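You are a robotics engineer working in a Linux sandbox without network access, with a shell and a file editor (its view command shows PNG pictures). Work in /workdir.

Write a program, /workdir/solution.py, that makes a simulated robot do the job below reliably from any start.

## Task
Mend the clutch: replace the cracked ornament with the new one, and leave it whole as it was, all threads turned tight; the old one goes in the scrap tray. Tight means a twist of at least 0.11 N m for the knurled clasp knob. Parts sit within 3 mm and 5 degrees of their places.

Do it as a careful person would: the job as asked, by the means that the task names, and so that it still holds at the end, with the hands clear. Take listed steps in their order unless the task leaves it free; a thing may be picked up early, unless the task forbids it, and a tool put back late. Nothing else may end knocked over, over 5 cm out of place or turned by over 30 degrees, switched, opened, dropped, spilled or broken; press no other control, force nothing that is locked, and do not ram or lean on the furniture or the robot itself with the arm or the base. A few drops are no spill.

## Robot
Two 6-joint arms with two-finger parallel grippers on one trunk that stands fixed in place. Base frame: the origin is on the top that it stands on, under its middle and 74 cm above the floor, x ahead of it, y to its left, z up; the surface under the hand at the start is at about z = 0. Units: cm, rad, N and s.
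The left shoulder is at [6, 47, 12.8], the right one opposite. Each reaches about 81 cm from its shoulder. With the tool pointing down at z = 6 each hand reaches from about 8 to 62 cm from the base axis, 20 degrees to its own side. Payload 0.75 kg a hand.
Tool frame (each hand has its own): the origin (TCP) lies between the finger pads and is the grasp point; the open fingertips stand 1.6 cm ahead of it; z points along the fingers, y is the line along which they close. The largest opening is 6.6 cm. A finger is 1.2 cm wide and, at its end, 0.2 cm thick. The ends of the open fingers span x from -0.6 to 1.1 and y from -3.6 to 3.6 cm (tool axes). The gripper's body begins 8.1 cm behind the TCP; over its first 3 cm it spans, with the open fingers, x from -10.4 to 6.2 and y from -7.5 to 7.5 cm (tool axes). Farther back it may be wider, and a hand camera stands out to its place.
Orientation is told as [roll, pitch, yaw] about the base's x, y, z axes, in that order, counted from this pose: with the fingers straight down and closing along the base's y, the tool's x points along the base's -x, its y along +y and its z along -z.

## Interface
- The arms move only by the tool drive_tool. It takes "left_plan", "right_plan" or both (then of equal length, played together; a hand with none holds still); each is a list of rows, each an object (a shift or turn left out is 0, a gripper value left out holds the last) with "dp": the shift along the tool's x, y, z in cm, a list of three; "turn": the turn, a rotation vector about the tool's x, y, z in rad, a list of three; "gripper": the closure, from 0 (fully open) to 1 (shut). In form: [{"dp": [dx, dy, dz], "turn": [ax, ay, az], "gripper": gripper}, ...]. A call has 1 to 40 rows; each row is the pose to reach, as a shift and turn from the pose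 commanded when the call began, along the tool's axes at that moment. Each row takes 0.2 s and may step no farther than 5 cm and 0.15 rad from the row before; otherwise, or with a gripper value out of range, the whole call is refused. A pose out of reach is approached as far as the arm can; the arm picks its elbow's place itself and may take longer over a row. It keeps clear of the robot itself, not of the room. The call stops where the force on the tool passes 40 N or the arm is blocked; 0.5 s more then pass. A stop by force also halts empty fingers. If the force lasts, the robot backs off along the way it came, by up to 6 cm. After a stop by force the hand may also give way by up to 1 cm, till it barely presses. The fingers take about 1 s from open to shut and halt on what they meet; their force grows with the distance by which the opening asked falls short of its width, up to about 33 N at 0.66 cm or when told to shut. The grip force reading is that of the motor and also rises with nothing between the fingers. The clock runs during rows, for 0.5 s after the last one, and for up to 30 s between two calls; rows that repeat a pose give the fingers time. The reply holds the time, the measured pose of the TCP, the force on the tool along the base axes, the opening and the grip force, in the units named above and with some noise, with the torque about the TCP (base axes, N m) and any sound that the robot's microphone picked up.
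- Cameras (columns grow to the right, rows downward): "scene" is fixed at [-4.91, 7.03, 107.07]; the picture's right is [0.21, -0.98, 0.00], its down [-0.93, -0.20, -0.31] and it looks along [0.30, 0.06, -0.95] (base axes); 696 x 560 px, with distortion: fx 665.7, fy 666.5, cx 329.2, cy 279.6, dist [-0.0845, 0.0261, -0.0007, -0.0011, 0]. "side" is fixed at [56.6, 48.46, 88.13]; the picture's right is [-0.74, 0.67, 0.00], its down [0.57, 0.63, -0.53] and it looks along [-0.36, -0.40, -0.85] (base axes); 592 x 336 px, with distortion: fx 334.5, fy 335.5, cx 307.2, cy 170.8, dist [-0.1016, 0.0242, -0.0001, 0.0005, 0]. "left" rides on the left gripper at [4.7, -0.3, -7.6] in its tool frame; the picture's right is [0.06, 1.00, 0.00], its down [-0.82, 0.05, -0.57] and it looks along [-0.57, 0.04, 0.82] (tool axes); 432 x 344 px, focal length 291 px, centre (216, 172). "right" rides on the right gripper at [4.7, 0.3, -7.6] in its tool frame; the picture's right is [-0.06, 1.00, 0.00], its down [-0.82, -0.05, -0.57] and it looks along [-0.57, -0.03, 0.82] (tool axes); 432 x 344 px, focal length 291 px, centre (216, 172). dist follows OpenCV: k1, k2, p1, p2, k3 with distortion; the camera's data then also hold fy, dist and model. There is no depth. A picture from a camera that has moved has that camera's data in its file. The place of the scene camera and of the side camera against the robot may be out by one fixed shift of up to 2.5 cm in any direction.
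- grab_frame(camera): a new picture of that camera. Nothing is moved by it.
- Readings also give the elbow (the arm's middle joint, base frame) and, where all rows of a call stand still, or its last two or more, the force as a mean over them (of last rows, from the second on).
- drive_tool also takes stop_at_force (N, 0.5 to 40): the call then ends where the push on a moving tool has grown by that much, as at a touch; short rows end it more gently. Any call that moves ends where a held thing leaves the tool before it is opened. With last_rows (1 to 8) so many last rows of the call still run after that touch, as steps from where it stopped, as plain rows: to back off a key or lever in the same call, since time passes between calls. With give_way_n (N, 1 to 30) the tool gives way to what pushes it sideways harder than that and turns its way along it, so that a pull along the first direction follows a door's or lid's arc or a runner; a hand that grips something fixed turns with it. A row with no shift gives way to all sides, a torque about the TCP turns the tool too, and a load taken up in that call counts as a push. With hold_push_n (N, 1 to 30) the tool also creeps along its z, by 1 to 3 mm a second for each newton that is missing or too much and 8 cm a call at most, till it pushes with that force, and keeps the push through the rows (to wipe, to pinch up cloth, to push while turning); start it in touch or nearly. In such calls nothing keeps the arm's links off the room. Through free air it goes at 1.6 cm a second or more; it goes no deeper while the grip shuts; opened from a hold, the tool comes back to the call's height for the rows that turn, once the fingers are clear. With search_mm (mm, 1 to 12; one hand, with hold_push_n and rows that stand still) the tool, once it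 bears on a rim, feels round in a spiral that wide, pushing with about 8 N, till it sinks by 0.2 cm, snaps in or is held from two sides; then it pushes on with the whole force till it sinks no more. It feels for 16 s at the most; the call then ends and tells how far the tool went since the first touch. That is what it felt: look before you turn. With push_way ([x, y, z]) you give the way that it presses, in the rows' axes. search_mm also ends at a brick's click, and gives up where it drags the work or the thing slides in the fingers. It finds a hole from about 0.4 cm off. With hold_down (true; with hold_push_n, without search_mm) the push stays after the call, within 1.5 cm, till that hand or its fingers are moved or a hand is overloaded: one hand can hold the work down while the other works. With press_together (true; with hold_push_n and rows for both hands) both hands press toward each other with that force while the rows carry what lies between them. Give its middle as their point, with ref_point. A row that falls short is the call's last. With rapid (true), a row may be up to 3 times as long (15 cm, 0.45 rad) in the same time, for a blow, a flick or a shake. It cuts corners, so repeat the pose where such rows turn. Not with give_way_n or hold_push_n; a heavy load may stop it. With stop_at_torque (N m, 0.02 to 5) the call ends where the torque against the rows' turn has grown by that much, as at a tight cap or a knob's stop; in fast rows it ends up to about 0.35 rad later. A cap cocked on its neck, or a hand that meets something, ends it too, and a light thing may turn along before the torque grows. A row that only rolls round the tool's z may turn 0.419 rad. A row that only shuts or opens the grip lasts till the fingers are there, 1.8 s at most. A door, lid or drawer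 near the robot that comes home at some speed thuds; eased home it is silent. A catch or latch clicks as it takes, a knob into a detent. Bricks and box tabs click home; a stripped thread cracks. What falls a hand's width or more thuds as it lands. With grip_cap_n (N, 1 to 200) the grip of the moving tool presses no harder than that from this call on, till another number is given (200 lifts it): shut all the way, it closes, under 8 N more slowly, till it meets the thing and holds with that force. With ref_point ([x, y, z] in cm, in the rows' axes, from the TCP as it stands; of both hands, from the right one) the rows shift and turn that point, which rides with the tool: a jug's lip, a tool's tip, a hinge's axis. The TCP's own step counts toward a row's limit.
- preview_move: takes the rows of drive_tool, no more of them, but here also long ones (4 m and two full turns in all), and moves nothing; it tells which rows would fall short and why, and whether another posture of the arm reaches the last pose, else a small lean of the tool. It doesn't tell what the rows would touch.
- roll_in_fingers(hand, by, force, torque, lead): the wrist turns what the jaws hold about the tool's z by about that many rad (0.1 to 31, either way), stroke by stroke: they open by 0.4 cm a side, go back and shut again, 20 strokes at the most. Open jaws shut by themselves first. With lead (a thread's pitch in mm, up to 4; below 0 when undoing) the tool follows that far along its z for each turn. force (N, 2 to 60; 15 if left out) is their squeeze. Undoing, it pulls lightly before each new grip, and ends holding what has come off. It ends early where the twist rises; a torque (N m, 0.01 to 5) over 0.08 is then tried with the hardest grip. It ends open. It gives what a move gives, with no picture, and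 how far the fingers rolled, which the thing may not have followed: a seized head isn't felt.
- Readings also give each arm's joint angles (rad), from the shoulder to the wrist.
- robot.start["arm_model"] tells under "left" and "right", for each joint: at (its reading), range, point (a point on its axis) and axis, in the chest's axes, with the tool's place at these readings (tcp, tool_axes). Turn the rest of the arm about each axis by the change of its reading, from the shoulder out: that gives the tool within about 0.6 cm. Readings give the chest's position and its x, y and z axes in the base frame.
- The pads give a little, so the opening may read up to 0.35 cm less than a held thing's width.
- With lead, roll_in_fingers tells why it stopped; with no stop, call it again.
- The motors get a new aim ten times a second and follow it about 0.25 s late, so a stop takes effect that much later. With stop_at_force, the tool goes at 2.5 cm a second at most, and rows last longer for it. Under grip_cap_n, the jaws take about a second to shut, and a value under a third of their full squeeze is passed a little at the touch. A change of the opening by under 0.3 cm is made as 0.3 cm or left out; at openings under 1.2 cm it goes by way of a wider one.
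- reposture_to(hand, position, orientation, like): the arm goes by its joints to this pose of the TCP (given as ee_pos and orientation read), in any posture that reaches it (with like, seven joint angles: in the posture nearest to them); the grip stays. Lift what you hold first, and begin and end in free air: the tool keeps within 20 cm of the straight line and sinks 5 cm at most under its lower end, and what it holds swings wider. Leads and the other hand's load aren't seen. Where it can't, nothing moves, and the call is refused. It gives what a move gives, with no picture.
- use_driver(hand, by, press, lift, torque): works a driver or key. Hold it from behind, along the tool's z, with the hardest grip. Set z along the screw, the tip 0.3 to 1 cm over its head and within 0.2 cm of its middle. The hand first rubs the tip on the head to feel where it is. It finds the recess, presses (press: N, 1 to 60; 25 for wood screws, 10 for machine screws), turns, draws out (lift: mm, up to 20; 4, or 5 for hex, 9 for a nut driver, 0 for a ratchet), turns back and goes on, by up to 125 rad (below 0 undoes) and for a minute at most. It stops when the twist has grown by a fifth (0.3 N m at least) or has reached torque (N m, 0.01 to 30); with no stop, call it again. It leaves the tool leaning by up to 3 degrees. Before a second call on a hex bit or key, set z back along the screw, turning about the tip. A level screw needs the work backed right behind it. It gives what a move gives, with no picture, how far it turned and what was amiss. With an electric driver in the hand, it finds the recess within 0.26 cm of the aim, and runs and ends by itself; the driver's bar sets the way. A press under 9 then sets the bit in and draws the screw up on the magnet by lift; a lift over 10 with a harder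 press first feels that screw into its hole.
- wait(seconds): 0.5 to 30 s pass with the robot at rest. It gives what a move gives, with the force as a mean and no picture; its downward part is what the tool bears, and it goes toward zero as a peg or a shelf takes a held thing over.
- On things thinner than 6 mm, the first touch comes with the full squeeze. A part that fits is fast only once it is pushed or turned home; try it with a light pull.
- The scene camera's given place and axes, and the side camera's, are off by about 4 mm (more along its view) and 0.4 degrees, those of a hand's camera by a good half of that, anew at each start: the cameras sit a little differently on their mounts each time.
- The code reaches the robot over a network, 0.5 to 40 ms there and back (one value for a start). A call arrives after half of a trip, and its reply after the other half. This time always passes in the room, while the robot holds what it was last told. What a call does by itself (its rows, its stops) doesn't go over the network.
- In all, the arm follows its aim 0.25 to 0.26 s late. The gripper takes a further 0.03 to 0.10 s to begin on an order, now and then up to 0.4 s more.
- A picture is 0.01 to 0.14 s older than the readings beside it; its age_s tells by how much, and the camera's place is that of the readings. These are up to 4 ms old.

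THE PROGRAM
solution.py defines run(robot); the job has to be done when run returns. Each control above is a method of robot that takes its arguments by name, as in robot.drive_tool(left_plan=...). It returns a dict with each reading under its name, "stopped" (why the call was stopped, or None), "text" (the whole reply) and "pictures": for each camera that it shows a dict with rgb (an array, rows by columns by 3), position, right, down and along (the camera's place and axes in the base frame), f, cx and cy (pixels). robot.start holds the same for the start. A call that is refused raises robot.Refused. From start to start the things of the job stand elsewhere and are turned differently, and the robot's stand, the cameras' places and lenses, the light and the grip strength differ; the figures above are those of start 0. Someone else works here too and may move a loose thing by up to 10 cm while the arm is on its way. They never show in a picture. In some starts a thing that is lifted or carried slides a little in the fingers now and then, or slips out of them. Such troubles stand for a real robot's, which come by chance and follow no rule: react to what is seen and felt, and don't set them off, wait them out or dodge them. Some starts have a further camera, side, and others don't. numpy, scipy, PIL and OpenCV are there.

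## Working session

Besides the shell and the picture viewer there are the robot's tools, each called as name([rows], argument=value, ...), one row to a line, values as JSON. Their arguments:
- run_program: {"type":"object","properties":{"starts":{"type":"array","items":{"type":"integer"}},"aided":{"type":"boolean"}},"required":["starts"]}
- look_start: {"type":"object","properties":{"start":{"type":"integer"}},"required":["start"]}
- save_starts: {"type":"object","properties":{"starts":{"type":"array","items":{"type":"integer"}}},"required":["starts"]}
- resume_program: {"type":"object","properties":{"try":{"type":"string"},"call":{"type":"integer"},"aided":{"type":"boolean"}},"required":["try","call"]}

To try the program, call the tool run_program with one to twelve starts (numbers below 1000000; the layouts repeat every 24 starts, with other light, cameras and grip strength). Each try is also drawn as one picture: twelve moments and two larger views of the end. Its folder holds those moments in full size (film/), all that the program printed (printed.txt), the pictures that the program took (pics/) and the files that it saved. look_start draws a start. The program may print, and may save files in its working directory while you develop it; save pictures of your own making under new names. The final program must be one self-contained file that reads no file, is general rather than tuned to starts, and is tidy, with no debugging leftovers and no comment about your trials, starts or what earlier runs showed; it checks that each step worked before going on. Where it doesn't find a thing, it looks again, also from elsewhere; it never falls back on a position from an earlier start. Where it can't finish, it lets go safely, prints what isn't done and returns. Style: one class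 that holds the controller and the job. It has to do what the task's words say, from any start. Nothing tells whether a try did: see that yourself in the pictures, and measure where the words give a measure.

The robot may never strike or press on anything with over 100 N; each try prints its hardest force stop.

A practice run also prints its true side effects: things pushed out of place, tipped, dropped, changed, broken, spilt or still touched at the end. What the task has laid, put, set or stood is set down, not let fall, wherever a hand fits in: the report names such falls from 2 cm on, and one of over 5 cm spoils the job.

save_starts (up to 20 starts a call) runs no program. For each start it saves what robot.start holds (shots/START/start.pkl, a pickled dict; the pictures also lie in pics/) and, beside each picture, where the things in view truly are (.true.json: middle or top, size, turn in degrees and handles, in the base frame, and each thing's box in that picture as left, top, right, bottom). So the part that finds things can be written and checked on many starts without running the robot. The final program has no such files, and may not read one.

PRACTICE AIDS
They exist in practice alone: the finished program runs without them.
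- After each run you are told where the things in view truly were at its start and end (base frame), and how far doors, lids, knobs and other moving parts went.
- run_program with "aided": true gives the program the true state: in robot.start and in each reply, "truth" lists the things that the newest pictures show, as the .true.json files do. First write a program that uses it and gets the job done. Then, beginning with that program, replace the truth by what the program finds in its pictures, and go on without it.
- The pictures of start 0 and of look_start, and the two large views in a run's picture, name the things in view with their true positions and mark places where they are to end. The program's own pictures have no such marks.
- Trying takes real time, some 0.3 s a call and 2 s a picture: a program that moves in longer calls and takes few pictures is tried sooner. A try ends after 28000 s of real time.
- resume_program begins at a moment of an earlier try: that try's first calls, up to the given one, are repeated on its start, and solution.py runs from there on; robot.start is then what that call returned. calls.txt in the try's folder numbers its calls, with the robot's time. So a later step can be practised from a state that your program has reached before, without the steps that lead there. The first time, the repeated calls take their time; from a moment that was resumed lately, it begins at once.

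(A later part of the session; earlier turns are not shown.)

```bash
        points = np.vstack([hand, np.linspace(joints[2], joints[4], 12)])
        gaps = [norm(points[:, :2], axis=1) - np.where(points[:, 2] < 9, 5.5, 2.5)]
        if self.table:
            gaps.append(np.maximum(self.look_up(self.table.from_paper, points), points[:, 2] - 27))
        if self.clutch is not None:
            gaps += [box_distance(points, raised(self.clutch, -6), (8.5, 2.4, 5.5)) + 0.5,
                     box_distance(points, raised(self.clutch, -10), (10.5, 4.5, 2)),
                     box_distance(points, raised(self.clutch, 1), (1, 1, 2)) + 1.5]
        if self.tray is not None:
            walls = abs(box_distance(points, self.tray, (*TRAY_HALF, 50)))
            gaps.append(np.maximum(walls, points[:, 2] - arm.floor - TRAY_RIM + 0.5))
        return (np.min(gaps, axis=0) - np.where(np.arange(len(points)) < len(hand), 0, 3.5)).min()

    def look_up(self, layer, points):
        return sample(layer, (points[:, :2] - self.table.points[0, 0, :2]) / self.table.cell)

    def choose_yaw(self, arm, point, lean, held, rise=0.0, wish=None):
        """The merit and yaw of the best way to have `held` at `point` and `rise` above it."""
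        best = (-np.inf, None)
        for turn in np.arange(-2.4, 2.5, 0.3):
            yaw = bearing(arm, point) + turn
            frame = hand_pose(point, yaw, lean, held)
            high = posture(arm, raised(frame, rise))
            low = posture(arm, frame) if rise and high is not None else high
            gap = -np.inf if low is None else self.clearance(arm, low)
            if gap > 0.2:
                merit = (min(gap, 2.0) + 2 * min(high[2] - 0.75, 0) - abs(lean) - 0.15 * abs(turn)
                         + (wish(yaw) if wish else 0))
                best = max(best, (merit, yaw), key=lambda choice: choice[0])
        return best

    def broadside(self, yaw):
        """A wish for the camera to face the clutch's long side, where it sees the most."""
        return -abs(self.clutch[:2, 0] @ (np.cos(yaw), np.sin(yaw)))

    def plan(self, part, places, arms, leans=LEANS):
        """The arm, the lean of its tool and a yaw for each place that suit the part best, or None."""
        best, highest = None, -np.inf
        for arm, lean in product(arms, leans):
            merits, yaws = zip(*(self.choose_yaw(arm, place, lean, part.grip, 4.5,
                                                 self.broadside if place[2] > PLATE_HEIGHT else None)
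                                 for place in places))
            merit = min(merits) + 0.1 * sum(merits)
            if merit > highest:
                best, highest = SimpleNamespace(arm=arm, lean=lean, yaws=yaws), merit
        return best

    def grip_pose(self, arm, part, point, lean, held=None):
        """A good tool pose for having a part at a point."""
        plan = self.plan(part, [point], [arm], [lean])
        if not plan:
            raise RuntimeError(f'the {arm.name} hand has no room for the {part.name} there')
        return hand_pose(point, plan.yaws[0], lean, part.grip if held is None else held)

    def nearest(self, point):
        return min(self.arms, key=lambda arm: norm((point - arm.points[0])[:2]))

    def aloft(self, arm, angles):
        """The posture above this one from which the hand passes over everything."""
        frame = forward(arm, angles)
        frame = raised(frame, max(arm.floor + TRAVEL_HEIGHT - frame[2, 3], 0))
        heading = bearing(arm, frame[:3, 3])
        for lean in np.arange(0, 0.7, 0.1):
            target = frame.copy()
            target[:3, :3] = (pose(turn=(lean * np.sin(heading), -lean * np.cos(heading), 0)) @ frame)[:3, :3]
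            high = inverse(arm, target, angles)
            if high[2] > 0.3 and abs(forward(arm, high) - target).max() < 0.01:
                return high
        raise RuntimeError(f'the {arm.name} arm cannot rise here')

    def travel(self, arm, target):
        """Go up, over and down to a pose, by way of open ground where the straight line is tight."""
        goal, here = posture(arm, target), self.angles(arm) + arm.offsets
        if goal is None:
            raise RuntimeError(f'the {arm.name} arm does not reach that far')
        up, over = self.aloft(arm, here), self.aloft(arm, goal)
        routes = [[goal]] * bool(norm((target - self.tool(arm))[:2, 3]) < 4) + [[up, over, goal]]
        for share in (0.5, 0.8):
            point = (forward(arm, up) * (1 - share) + forward(arm, over) * share)[:3, 3]
            between = posture(arm, hand_pose((22, *point[1:]), bearing(arm, point), 0.3))
            routes += [[up, between, over, goal]] if between is not None else []

        def gap(route):
            legs = zip([here] + route, route)
            return round(min(1.5, *(self.clearance(arm, angles) for leg in legs for angles in line(arm, *leg, 2))), 1)

        for angles in max(routes, key=gap):
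            if abs(angles - here).max() > 0.01:
                self.move(arm, angles)
                here = angles

    def park(self, *arms):
        for arm in arms:
            if abs(self.angles(arm) + arm.offsets - arm.home).max() > 0.15:
                self.travel(arm, forward(arm, arm.home))

    def use(self, arm):
        """Clear the way for an arm, and calibrate it when it is first needed."""
        self.park(*(other for other in self.arms if other is not arm))
        if arm.clutch is None and self.clutch is not None:
            self.calibrate(arm)

    def face(self, arm, point, distance, turn=0.0):
        """Point the hand's camera at a point, from about `turn` off the arm's own direction."""
        held, heading = apply(arm.mount, (0, -0.08 * distance, distance)), bearing(arm, point) + turn
        choices = [(*self.choose_yaw(arm, point, lean, held, wish=lambda yaw: -0.6 * abs(yaw - heading)), lean)
                   for lean in (0, 0.2, 0.4)]
        _, yaw, lean = max(choices, key=lambda choice: choice[0])
        if yaw is None:
            raise RuntimeError(f'the {arm.name} hand cannot look there')
        self.travel(arm, hand_pose(point, yaw, lean, held))

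    # Seeing from afar

    def fixed_view(self, camera, height):
        """A fresh map of the work area at a height, from a fixed camera."""
        picture = self.grab(camera)
        return overhead(picture, pose(self.skew) @ camera_pose(picture), (25, 0, height), 48, 0.15)

    def hand_view(self, arm, point, height):
        """A fresh map round a point at a height, from a hand's camera."""
        return overhead(self.grab(arm.name), self.tool(arm) @ arm.mount, (*point[:2], arm.floor + height), 26, 0.15)

    def views(self, height, near):
        """One map after another: from the fixed cameras, then from the hands, near a point first."""
        self.park(*self.arms)
        for camera in self.cameras:
            yield self.fixed_view(camera, height)
        lookouts = np.array(list(product((8, 22, 38), (-27, -9, 9, 27), [height])))
        for point in sorted(lookouts, key=lambda point: norm((point - near)[:2])):
            arm = next((arm for arm in self.arms if arm.part), self.nearest(point))
            self.use(arm)
            try:
                self.face(arm, point, 30)
            except RuntimeError:
                continue
            yield self.hand_view(arm, point, height)

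    def search(self, name, height, near, detect):
        """What `detect` first makes out on one map after another."""
        for view in self.views(height, (20, 0, 0) if near is None else near):
            found = detect(view)
            if found is not None:
                return found
        raise RuntimeError(f'the {name} is not to be seen')

    def find(self, part):
        """Look for a part on the table, and note its place."""
        def detect(view):
            away = [point for point in patches(view, part) if not self.behind_clutch(view, point)]
            return away[0] if away else None

        part.place = self.search(part.name, HALF_HEIGHT, part.place, detect)

    def behind_clutch(self, view, point):
        """Whether what shows at this point of a map is something on the clutch."""
        return hidden(point[None], view.eye, self.clutch[:3, 3], (9, 9, 0.1) * abs(self.clutch[:3, 0]) + 3)[0]

    def find_tray(self):
        self.tray = self.search('tray', TRAY_RIM / 2, None if self.tray is None else self.tray[:3, 3], tray_on)

    def watch_tray(self, arm):
        """Look at the tray from close by, wherever it has been moved; returns the map."""
        for _ in range(3):
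            self.use(arm)
            self.face(arm, self.tray[:3, 3], 26)
            view = self.hand_view(arm, self.tray[:3, 3], TRAY_RIM / 2)
            expected, seen = self.tray, tray_on(view)
            if seen is None:
                self.find_tray()
            else:
                self.tray = seen
                if norm((seen - expected)[:2, 3]) < 4:
                    return view
        raise RuntimeError('the tray does not keep still')

    def map_table(self):
        """Map the bare table and the things of paper that stand on it."""
        self.park(*self.arms)
        table = self.fixed_view('scene', 0)
        paper = cv2.morphologyEx(coloured(table, 'paper'), cv2.MORPH_OPEN, disc(table, 1.0))
        bare = cv2.morphologyEx(coloured(table, 'wood'), cv2.MORPH_CLOSE, disc(table, 0.3))
        table.from_paper = cv2.distanceTransform(1 - paper, cv2.DIST_L2, 3) * table.cell
        table.room = cv2.distanceTransform(bare, cv2.DIST_L2, 3) * table.cell
        self.table = table

    def free_spot(self, arm, part, lean):
        """A roomy place on the bare table, near the clutch, for a part to wait."""
        points = self.table.points[::14, ::14].reshape(-1, 3) + (0, 0, arm.floor + HALF_HEIGHT)
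        room = self.look_up(self.table.room, points)
        for other in (self.knob, self.old, self.new):
            if other is not part and other.place is not None:
                room = np.minimum(room, norm((points - other.place)[:, :2], axis=1) - 2)
        room = np.minimum(room, box_distance(points, self.tray, (*TRAY_HALF, 50)))
        reach = norm((points - self.nearest(self.clutch[:3, 3]).points[0])[:, :2], axis=1)
        merits = (np.minimum(room, 7) - 0.15 * norm((points - self.clutch[:3, 3])[:, :2], axis=1)
                  - 0.3 * np.maximum(abs(reach - 36) - 10, 0))
        for point in points[np.argsort(-merits)[:200]]:
            if self.choose_yaw(arm, point, lean, part.grip, 4.5)[0] > 1.4 - abs(lean):
                return point
        raise RuntimeError('there is no free place on the table')

    # Seeing from close by

    def calibrate(self, arm):
        """Find the camera's place on the hand, the joints' offsets and the clutch's place."""
        self.open_to(arm, FULL_OPENING)
        picture = self.grab(arm.name)
        fingers = fit_edges(picture, -channels(picture).max(0) / 8, finger_edges,
                            lambda x: inv(nudged(arm.mount, x)), spread((0.15, 0.15, 0.3), 0.004), (16, 8, 4, 2, 2))
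        mount_doubt = spread((0.15, 0.15, 0.3), 0.004)
        if fingers.share > 0.6:
            arm.mount, mount_doubt = nudged(arm.mount, fingers.x), fingers.covariance + spread(0.03, 0.001)
        prior = block_diag(spread(0.012, 0.05), mount_doubt, spread((3, 3, 0.5), (0.003, 0.003, 0.2)))
        good = 0
        for turn, distance in ((0, 24), (1.0, 19), (-1.0, 19), (0.5, 27), (-0.5, 22), (1.5, 22)):
            self.face(arm, self.clutch[:3, 3], distance, turn)
            good += self.watch_clutch(arm) if good else self.first_sight(arm, prior)
            if good == 3:
                arm.floor = arm.clutch[2, 3] - PLATE_HEIGHT
                return
        arm.clutch = None
        raise RuntimeError(f'the {arm.name} camera does not make out the clutch')

    def fit_clutch(self, arm, picture, clutch, prior, widths, start=None):
        """Fit changes of the joint offsets, the camera's place and the clutch's pose to a picture."""
        red, green, blue = channels(picture)
        dark = cv2.dilate((np.max([red, green, blue], axis=0) < 70).astype(np.uint8), np.ones((7, 7)))
        angles = self.angles(arm) + arm.offsets

        def usable(points, pixels):
            clear = sample(dark, pixels) == 0
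            if arm.part:
                middle = apply(inv(arm.mount), arm.held[:3, 3])
                clear &= ~hidden(points, np.zeros(3), middle, arm.part.width / 2 + 0.3)
            return clear

        def place(x):
            return inv(forward(arm, angles + x[:6]) @ nudged(arm.mount, x[6:12])) @ nudged(clutch, x[12:])

        return fit_edges(picture, (blue - green) / 8, clutch_edges, place, prior, widths, start, usable)

    def adopt(self, arm, clutch, fit):
        """Take over a fit of the clutch if it is a good one, and tell whether it was."""
        if fit.share < 0.6 or fit.hits < 35:
            return False
        arm.offsets = arm.offsets + fit.x[:6]
        arm.mount = nudged(arm.mount, fit.x[6:12])
        arm.clutch = self.clutch = nudged(clutch, fit.x[12:])
        arm.doubt = fit.covariance
        return True

    def first_sight(self, arm, prior):
        """Make out the clutch with an arm whose wrist may still be off by several degrees."""
        picture, tries = self.grab(arm.name), []
        for roll, pitch, flip in product((0, -0.06, 0.06), (0, -0.06, 0.06), (0, np.pi)):
            offsets, clutch = np.array([0, 0, 0, roll, pitch, 0]), self.clutch @ pose(turn=(0, 0, flip))
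            camera = forward(arm, self.angles(arm) + arm.offsets + offsets) @ arm.mount
            view = overhead(picture, camera, apply(clutch, (0, 0, TOP)), 18, 0.15)
            yaws = np.arctan2(clutch[1, 0], clutch[0, 0]) + np.linspace(-0.2, 0.2, 11)
            change = inv(clutch) @ clutch_on(view, yaws, -np.inf)
            start = np.r_[offsets, np.zeros(6), change[:3, 3], turn_of(change)]
            tries.append((clutch, self.fit_clutch(arm, picture, clutch, prior, (8, 5, 3, 2, 2), start)))
        return self.adopt(arm, *max(tries, key=lambda entry: entry[1].hits * entry[1].share))

    def watch_clutch(self, arm, picture=None, touched=False):
        """Bring the clutch's pose up to date; it has some play in its holder."""
        picture = picture or self.grab(arm.name)
        play = spread(0.25, 0.015) if touched else spread(0.04, 0.002)
        prior = arm.doubt + block_diag(np.zeros((12, 12)), play)
        fits = [self.fit_clutch(arm, picture, arm.clutch, prior, widths)
                for widths in ((4, 3, 2, 2), (12, 8, 5, 3, 2, 2), (24, 16, 8, 5, 3, 2, 2))]
        return self.adopt(arm, arm.clutch, max(fits, key=lambda fit: fit.hits))

    def fit_part(self, arm, picture, part, guess, prior):
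        """A part's pose in the tool frame, starting from a guess at it, or None."""
        red, green, blue = channels(picture)
        image = 40 * (red - blue) / (red + blue + 30) if part is self.knob else ((green + blue) / 2 - red) / 6

        def usable(points, _pixels):
            return abs(apply(arm.mount, points)[:, 1]) < (self.opening(arm) / 2 - 0.05 if arm.part else np.inf)

        def place(x):
            return inv(arm.mount) @ nudged(guess, x)

        fits = [fit_edges(picture, image, lambda eye: part_edges(part, eye), place, prior, widths, usable=usable)
                for widths in ((5, 3, 2, 2), (16, 10, 6, 4, 2, 2), (30, 20, 10, 6, 4, 2, 2))]
        fit = max(fits, key=lambda fit: fit.hits)
        if part is not self.new:
            return nudged(guess, fit.x) if fit.share > 0.45 and fit.hits > 25 else None
        ray = guess[:3, :3].T @ (guess - arm.mount)[:3, 3] / 10
        starts = [np.r_[fit.x[:3] + depth * ray, turn_of(pose(turn=tilt * guess[1, :3]) @ pose(turn=(0, 0, spin)))]
                  for depth in (-0.3, 0, 0.3) for spin in np.arange(-0.5, 0.5, 1 / 16) * STONE_STEP
                  for tilt in (np.arange(-0.6, 0.65, 0.1) if arm.part else [0])]
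        fit = fit_stones(picture, image, place, prior + spread(0, (0, 0, 1)), starts)
        return nudged(guess, fit.x) if fit.share > 0.55 and fit.hits > 10 else None

    def watch_held(self, arm, picture):
        """Measure anew how the part sits in the fingers; the ornaments swivel between them."""
        if arm.part is self.new:
            held = self.fit_part(arm, picture, arm.part, arm.held, spread(0.3, 0.2))
        else:
            held = self.fit_part(arm, picture, arm.part, arm.gripped, spread(0.2, 0.01))
        if held is not None:
            arm.held = held
        return held is not None

    def watch_both(self, arm, touched=False):
        """Measure the held part and the clutch in one picture; tells whether both were made out."""
        picture = self.grab(arm.name)
        return self.watch_held(arm, picture) & self.watch_clutch(arm, picture, touched)

    def spot(self, arm, part):
        """Note where a part stands on the table by the hand's camera; tells whether it was seen."""
        picture, tool = self.grab(arm.name), self.tool(arm)
        view = overhead(picture, tool @ arm.mount, (*part.place[:2], arm.floor + HALF_HEIGHT), 14, 0.08)
        for point in sorted(patches(view, part), key=lambda point: norm(point - part.place)):
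            found = self.fit_part(arm, picture, part, inv(tool) @ pose(point), spread((0.4, 0.4, 0.25), 0.002))
            if found is not None:
                part.place = (tool @ found)[:3, 3]
                return True
        return False

    def height_on_stud(self, arm, part):
        """How high above its seat a part sits on the stud, or None if it is not seen there."""
        for turn in (0, 0.8):
            self.face(arm, self.seat(arm, part)[:3, 3], 15, turn)
            picture = self.grab(arm.name)
            if self.watch_clutch(arm, picture, True):
                guess = inv(self.tool(arm)) @ self.seat(arm, part, 0.2)
                found = self.fit_part(arm, picture, part, guess, spread((0.05, 0.05, 0.3), 0.01))
                miss = (np.inf,) * 3 if found is None else (inv(guess) @ found)[:3, 3]
                if norm(miss[:2]) < 0.5:
                    return miss[2] + 0.2
        return None

    # Handling

    def seat(self, arm, part, height=0.0):
        """The pose of a part on the stud, `height` above its seat."""
        return arm.clutch @ pose((0, 0, part.seat + height))

    def pick_up(self, arm, part, lean):
        """Take a part off the table and lift it a little."""
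        self.use(arm)
        self.open_to(arm, FULL_OPENING)
        self.face(arm, part.place * (1, 1, 0) + (0, 0, arm.floor + HALF_HEIGHT), 20)
        seen = self.spot(arm, part)
        for _ in range(3):
            if not seen:
                raise RuntimeError(f'the {part.name} is not where it was')
            expected = part.place
            target = self.grip_pose(arm, part, expected, lean)
            self.travel(arm, raised(target, 3))
            self.settle(arm, raised(target, 3), 0.3)
            seen = self.spot(arm, part)
            if seen and norm(part.place - expected) < 0.8:
                break
        else:
            raise RuntimeError(f'the {part.name} does not keep still')
        self.settle(arm, pose(part.place - expected) @ raised(target, 1))
        self.slide(arm, part.grip, pose(part.place), 0, 0.12, 0.4)
        self.grasp(arm, part, pose(part.place))
        self.shift(arm, 3)
        if not self.watch_held(arm, self.grab(arm.name)):
            raise RuntimeError(f'the {part.name} does not sit well in the fingers')

    def hover(self, arm, point, lean):
        """Bring the held part to just above a point."""
        target = raised(self.grip_pose(arm, arm.part, point, lean, arm.held[:3, 3]), 3.5)
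        self.travel(arm, target)
        self.settle(arm, target, 0.4)

    def put_down(self, arm, point):
        """Lower the held part till it stands at the point below it, let go and rise."""
        part = arm.part
        self.slide(arm, arm.held[:3, 3], pose(point), -1.5, 0.4, 0.4)
        part.place = (self.tool(arm) @ arm.held)[:3, 3]
        self.open_to(arm, part.width + 1.6)
        self.shift(arm, 5)

    def set_aside(self, arm):
        """Stand the held part on a free place of the table."""
        lean = np.arctan2(-arm.gripped[0, 2], -arm.gripped[2, 2]) * -1
        point = self.free_spot(arm, arm.part, lean)
        self.hover(arm, point, lean)
        self.put_down(arm, point)

    def fetch(self, part, goal, arms, leans=LEANS):
        """Pick a part off the table in a way that suits a goal, if need be by way of a free place."""
        for _ in range(2):
            plan = self.plan(part, [part.place, goal], arms, leans)
            first = plan or self.plan(part, [part.place], self.arms)
            if not first:
                break
            self.pick_up(first.arm, part, first.lean)
            if plan:
                return plan
            self.set_aside(first.arm)
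        raise RuntimeError(f'no arm can take the {part.name} there')

    def reach_stud(self, arm, part, lean, height=0.0):
        """Put the open fingers round a part that sits on the stud."""
        self.open_to(arm, FULL_OPENING)
        origin = self.seat(arm, part, height)
        target = self.grip_pose(arm, part, origin[:3, 3], lean)
        self.travel(arm, raised(target, 3))
        for rise, touched in ((1.2, True), (None, False)):
            if not self.watch_clutch(arm, touched=touched):
                raise RuntimeError('the clutch is not made out from close by')
            if rise:
                self.settle(arm, pose((self.seat(arm, part, height) - origin)[:3, 3]) @ raised(target, rise))
        if not self.slide(arm, part.grip, self.seat(arm, part, height), 0):
            raise RuntimeError(f'the fingers do not get round the {part.name}')

    def lift_off(self, arm):
        """Draw the held part off the stud; tells whether it came, without the clutch."""
        middle, resting = arm.held[:3, 3], arm.clutch
        start = self.foot(arm)[2] + HALF_HEIGHT
        self.slide(arm, middle, resting, start + 0.7, 0.15)
        self.watch_both(arm, True)
        if (arm.clutch - resting)[2, 3] > 0.4:
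            self.slide(arm, middle, resting, start, 0.2)
            return False
        if not self.slide(arm, middle, arm.clutch, STUD_LENGTH + HALF_HEIGHT + 0.9, 0.15):
            raise RuntimeError(f'the {arm.part.name} sticks on the stud')
        return True

    def offer(self, arm, yaw, lean):
        """Lower the held part onto the stud till it rests there."""
        part = arm.part

        def target(rise):
            middle = self.seat(arm, part, STUD_LENGTH + HALF_HEIGHT - part.seat + rise)[:3, 3]
            frame = hand_pose(middle, yaw, lean, arm.held[:3, 3])
            held = inv(arm.clutch) @ frame @ arm.held
            askew = np.cross(held[:3, 2], (0, 0, 1))
            if part is self.new:
                askew[2] = -np.angle(complex(*held[:2, 0]) ** 12) / 12
            return pose(middle, arm.clutch[:3, :3] @ askew) @ pose(-middle) @ frame

        def look(touched=False):
            if not self.watch_both(arm, touched):
                raise RuntimeError(f'the {part.name} and the stud are not made out')
            if (inv(arm.gripped) @ arm.held)[2, 2] < np.cos(0.3):
                raise RuntimeError(f'the {part.name} has swivelled in the fingers')
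            return apply(arm.held, (0, 0, -HALF_HEIGHT))

        self.travel(arm, target(2))
        for _ in range(4):
            look(True)
            self.settle(arm, target(1.5))
            self.slide(arm, look(), arm.clutch, STUD_LENGTH + 0.35)
            foot = look()
            self.centre(arm, foot, arm.clutch, 0.06)
            self.slide(arm, foot, arm.clutch, STUD_LENGTH - 0.5, 0.1, 0.18)
            foot = look(True)
            if self.caught(arm):
                self.slide(arm, foot, arm.clutch, -0.5, 0.15)
                return
            self.slide(arm, foot, arm.clutch, STUD_LENGTH + 1, 1.0, 0.4)
        raise RuntimeError(f'the {part.name} does not go onto the stud')

    def caught(self, arm):
        """Whether the stud has entered the part that was lowered onto it.

        The knob's distance from the camera is uncertain, but the height at which it rests is not.
        """
        foot = self.foot(arm)
        if arm.part is self.new:
            return foot[2] < STUD_LENGTH - 0.25 and norm(foot[:2]) < 0.3
        ray = (inv(arm.clutch) @ self.tool(arm) @ (arm.held - arm.mount))[:3, 3]
        if norm((foot + ray * (self.knob.seat + THREAD_LENGTH - HALF_HEIGHT - foot[2]) / ray[2])[:2]) < 0.22:
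            return True
        arm.gripped = pose((arm.held - arm.mount)[:3, 3] * (STUD_LENGTH - foot[2]) / ray[2]) @ arm.held
        return False

    # Turning the knob

    def regrip(self, arm, angle, offset=0.1):
        """Open, roll the wrist to an angle and grip the knob again, `offset` off the tool's axis."""
        grip = (offset, 0, self.knob.grip[2])
        seat = self.seat(arm, self.knob, np.clip(self.undone / THREAD_ANGLE, 0, 1) * THREAD_LENGTH)
        self.open_to(arm, self.knob.width + 1.6)
        self.roll(arm, angle)
        if abs(apply(inv(seat) @ self.tool(arm), grip)[2]) > 0.25:
            self.slide(arm, grip, seat, 0, 0.2)
        self.centre(arm, grip, seat, 0.11)
        self.grasp(arm, self.knob, seat)

    def stroke(self, arm, angle, step=0.4, **options):
        """Turn the gripped knob by rolling the wrist to an angle; tells whether it got there."""
        before = self.angles(arm)[5]
        free = self.roll(arm, angle, step, **options)
        self.undone += self.angles(arm)[5] - before
        return free

    def tighten(self, arm):
        """Turn the knob on by small steps; returns the twist that it took, less the wrist's own."""
        self.open_to(arm, self.knob.width + 1.6)
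        self.roll(arm, 1.0)
        drag = np.mean([self.roll(arm, 0.95 - 0.05 * count) * self.twist(arm) for count in range(6)])
        self.regrip(arm, arm.command[5], 0.3)
        twists = [0.0]
        for _ in range(16):
            self.stroke(arm, arm.command[5] - 0.05)
            twists.append(self.twist(arm) - drag)
            borne = np.convolve(twists, (0.5, 0.5)).max()
            if borne > AMPLY_TIGHT or twists[-1] < borne - 0.1:
                break
        return borne

    # The job

    def survey(self):
        self.map_table()
        seen = self.clutch = self.search('clutch', PLATE_HEIGHT + TOP, None, clutch_on)
        arm = self.nearest(self.clutch[:3, 3])
        self.find_tray()
        self.use(arm)
        self.skew = np.clip((arm.clutch - seen)[:3, 3] * (1, 1, 0), -3, 3)
        self.tray = pose(self.skew) @ self.tray
        self.table.points += self.skew

    def take_knob_off(self, again):
        knob, arm = self.knob, self.nearest(self.clutch[:3, 3])
        self.use(arm)
        if again and self.undone > THREAD_ANGLE and self.height_on_stud(arm, knob) is None:
            return
        self.reach_stud(arm, knob, 0, min(self.undone / THREAD_ANGLE, 1) * THREAD_LENGTH)
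        if self.undone < 0.5:
            self.regrip(arm, arm.command[5] - 0.3, 0.3)
            self.stroke(arm, arm.command[5] + 0.6, 0.1)
        for extra in (1.5, 10, 20, 35):
            while not arm.part or self.undone < THREAD_ANGLE + extra:
                self.regrip(arm, -WRIST_ROLL)
                self.stroke(arm, WRIST_ROLL)
            if self.lift_off(arm):
                self.set_aside(arm)
                return
        raise RuntimeError('the knob does not come off')

    def scrap_old_ornament(self, again):
        old, arm = self.old, self.nearest(self.clutch[:3, 3])
        self.use(arm)
        if again and old.place is not None and self.height_on_stud(arm, old) is None:
            self.find_tray()
            self.find(old)
            if self.in_tray(old.place):
                return
            plan = self.fetch(old, self.tray[:3, 3] + (0, 0, HALF_HEIGHT), self.arms)
        else:
            plan = self.take_old_ornament_off()
        arm = plan.arm
        for _ in range(3):
            self.watch_tray(arm)
            point = self.tray[:3, 3] + (0, 0, HALF_HEIGHT)
            self.hover(arm, point, plan.lean)
            view = self.hand_view(arm, point, TRAY_FLOOR)
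            below = norm((view.points - point)[..., :2], axis=-1) < 4
            if coloured(view, 'wood')[below].sum() < 0.15 * coloured(view, 'red')[below].sum():
                break
        self.put_down(arm, point)
        if not any(self.in_tray(point) for point in patches(self.watch_tray(arm), old)):
            raise RuntimeError('the cracked ornament is not seen in the tray')

    def in_tray(self, point):
        return box_distance(point, self.tray, (*TRAY_HALF, 50)) < -1

    def take_old_ornament_off(self):
        """Get the cracked ornament into a hand that can take it to the tray; returns the plan."""
        old = self.old
        start, goal = apply(self.clutch, (0, 0, old.seat)), self.tray[:3, 3] + (0, 0, HALF_HEIGHT)
        plan = self.plan(old, [start, goal], self.arms)
        first = plan or self.plan(old, [start], self.arms)
        if not first:
            raise RuntimeError('no arm can take the cracked ornament')
        self.use(first.arm)
        self.reach_stud(first.arm, old, first.lean)
        self.grasp(first.arm, old, self.seat(first.arm, old))
        if not self.lift_off(first.arm):
            raise RuntimeError('the cracked ornament sticks on the stud')
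        if plan:
            return plan
        self.set_aside(first.arm)
        return self.fetch(old, goal, self.arms)

    def fit_new_ornament(self, again):
        new, arm = self.new, self.nearest(self.clutch[:3, 3])
        if again and new.place is not None:
            self.use(arm)
            if self.height_on_stud(arm, new) is not None:
                return
        self.find(new)
        plan = self.fetch(new, apply(self.clutch, (0, 0, new.seat)), self.arms)
        arm = plan.arm
        self.offer(arm, plan.yaws[1], plan.lean)
        self.open_to(arm, new.width + 1.6)
        self.shift(arm, 4)
        height = self.height_on_stud(arm, new)
        if height is None or height > 0.4:
            raise RuntimeError('the new ornament is not seen on its seat')

    def put_knob_on(self, again):
        knob, arm = self.knob, self.nearest(self.clutch[:3, 3])
        self.use(arm)
        height = self.height_on_stud(arm, knob) if again else None
        if height is None:
            if again or knob.place is None:
                self.find(knob)
            plan = self.fetch(knob, apply(self.clutch, (0, 0, knob.seat)), [arm], [0])
            self.offer(arm, plan.yaws[1], 0)
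            self.undone = THREAD_ANGLE
        else:
            self.reach_stud(arm, knob, 0, height)
            self.regrip(arm, 1.0)
            self.undone = max(min(self.undone, THREAD_ANGLE), 0)
        self.shift(arm, -0.25)
        free = self.stroke(arm, max(arm.command[5] - 1.6, -WRIST_ROLL), 0.1, stop_at_torque=0.1)
        while free or self.tighten(arm) < TIGHT:
            if self.undone < -0.4 * THREAD_ANGLE:
                self.undone = THREAD_ANGLE
                raise RuntimeError('the knob does not turn tight')
            self.regrip(arm, WRIST_ROLL)
            step = 0.4 if self.undone > 2 * WRIST_ROLL + 3 else 0.14
            free = self.stroke(arm, -WRIST_ROLL, step, stop_at_torque=0.1)
        self.open_to(arm, FULL_OPENING)
        self.shift(arm, 4)
        height = self.height_on_stud(arm, knob)
        if self.undone > 2 * np.pi and (height is None or height > 0.25):
            self.take_knob_off(False)
            raise RuntimeError('the knob jammed on its thread')

    def let_go(self):
        """Get both hands empty and clear of the work without dropping anything."""
        for arm in self.arms:
            try:
                if arm.part:
                    foot = self.foot(arm)
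                    if norm(foot[:2]) > 0.4 or foot[2] > STUD_LENGTH - 0.05:
                        self.set_aside(arm)
            except RuntimeError as trouble:
                print(f'{trouble}.')
            try:
                if arm.part:
                    self.put_down(arm, (self.tool(arm) @ arm.held)[:3, 3] * (1, 1, 0))
                self.open_to(arm, FULL_OPENING)
                self.park(arm)
            except RuntimeError as trouble:
                print(f'{trouble}.')

    def mend(self):
        steps = [('find the clutch and the tray', lambda again: self.survey()),
                 ('take the knob off', self.take_knob_off),
                 ('put the cracked ornament in the tray', self.scrap_old_ornament),
                 ('fit the new ornament', self.fit_new_ornament),
                 ('screw the knob on tight', self.put_knob_on)]
        failures = 0
        while steps and failures < 6:
            try:
                steps[0][1](failures > 0)
                steps, failures = steps[1:], 0
            except RuntimeError as trouble:
                print(f'Could not {steps[0][0]}: {trouble}.')
                failures += 1
                self.let_go()
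        self.let_go()
        print('Not done: ' + '; '.join(name for name, _ in steps) + '.' if steps else 'The clutch is mended.')


def run(robot):
    ClutchMender(robot).mend()
'''
head=head.replace("return SimpleNamespace(points=points, tints=tints, cell=cell)","return SimpleNamespace(points=points, tints=tints, cell=cell, eye=camera[:3, 3])")
open('src/main.py','w').write(head+body)
E
cat dev/t_survey.py; python3 -m pyflakes src/main.py 2>&1 | head
```

```text
import sys,time; sys.path.insert(0,'/workdir/src')
from common import *
from main import *
np.set_printoptions(precision=2,suppress=True,linewidth=180)
class Fake:
    def __init__(s,st): s.start=st
    def grab_frame(s,camera): return {'pictures':{camera:s.start['pictures'][camera]}}
ims=[]
for i in [int(a) for a in sys.argv[1:]] or range(24):
    s,T=load(i); j=ClutchMender(Fake(s)); t=time.time()
    try:
        S=j.survey()
    except RuntimeError as e: print(i,e); continue
    c=np.array(T['box clutch']['centre']) if 'box clutch' in T else np.array([11,10,8.])
    print(i,{k:((v[:2,3]-c[:2]).round(1).tolist(),round(np.degrees(np.arctan2(v[1,0],v[0,0])))) for k,v in S.items()},end=' ')
    for k,v in S.items(): j.cameras[k]=(c-v[:3,3])*(1,1,0)
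    j.clutch[:2,3]=c[:2]
    tr=j.find_tray(j.view('scene',1.5)); print('tray',None if tr is None else tr[:2,3]-T.get('scrap tray',{'centre':[0,0]})['centre'][:2],end=' ')
    try: o=j.find(j.new); print('orn',o-T['ornament']['centre'],end=' ')
    except RuntimeError as e: print(e,end=' ')
    arm=min(j.arms,key=lambda arm: norm((j.clutch[:3,3]-arm.points[0])[:2]))
    print('spot',arm.name,j.free_spot(arm),round(time.time()-t,1))
    if tr is not None:
        p=j.plan(j.old,[apply(j.clutch,(0,0,1)),apply(tr,(0,0,1))],j.arms); print('    old',p.arm.name,p.lean,np.array(p.yaws),round(p.merit,2),end=' ')
    p=j.plan(j.new,[np.array(T['ornament']['centre']),apply(j.clutch,(0,0,1))],j.arms); print('new',p.arm.name,p.lean,np.array(p.yaws),round(p.merit,2),round(time.time()-t,1))
python3.13: No module named pyflakes
```

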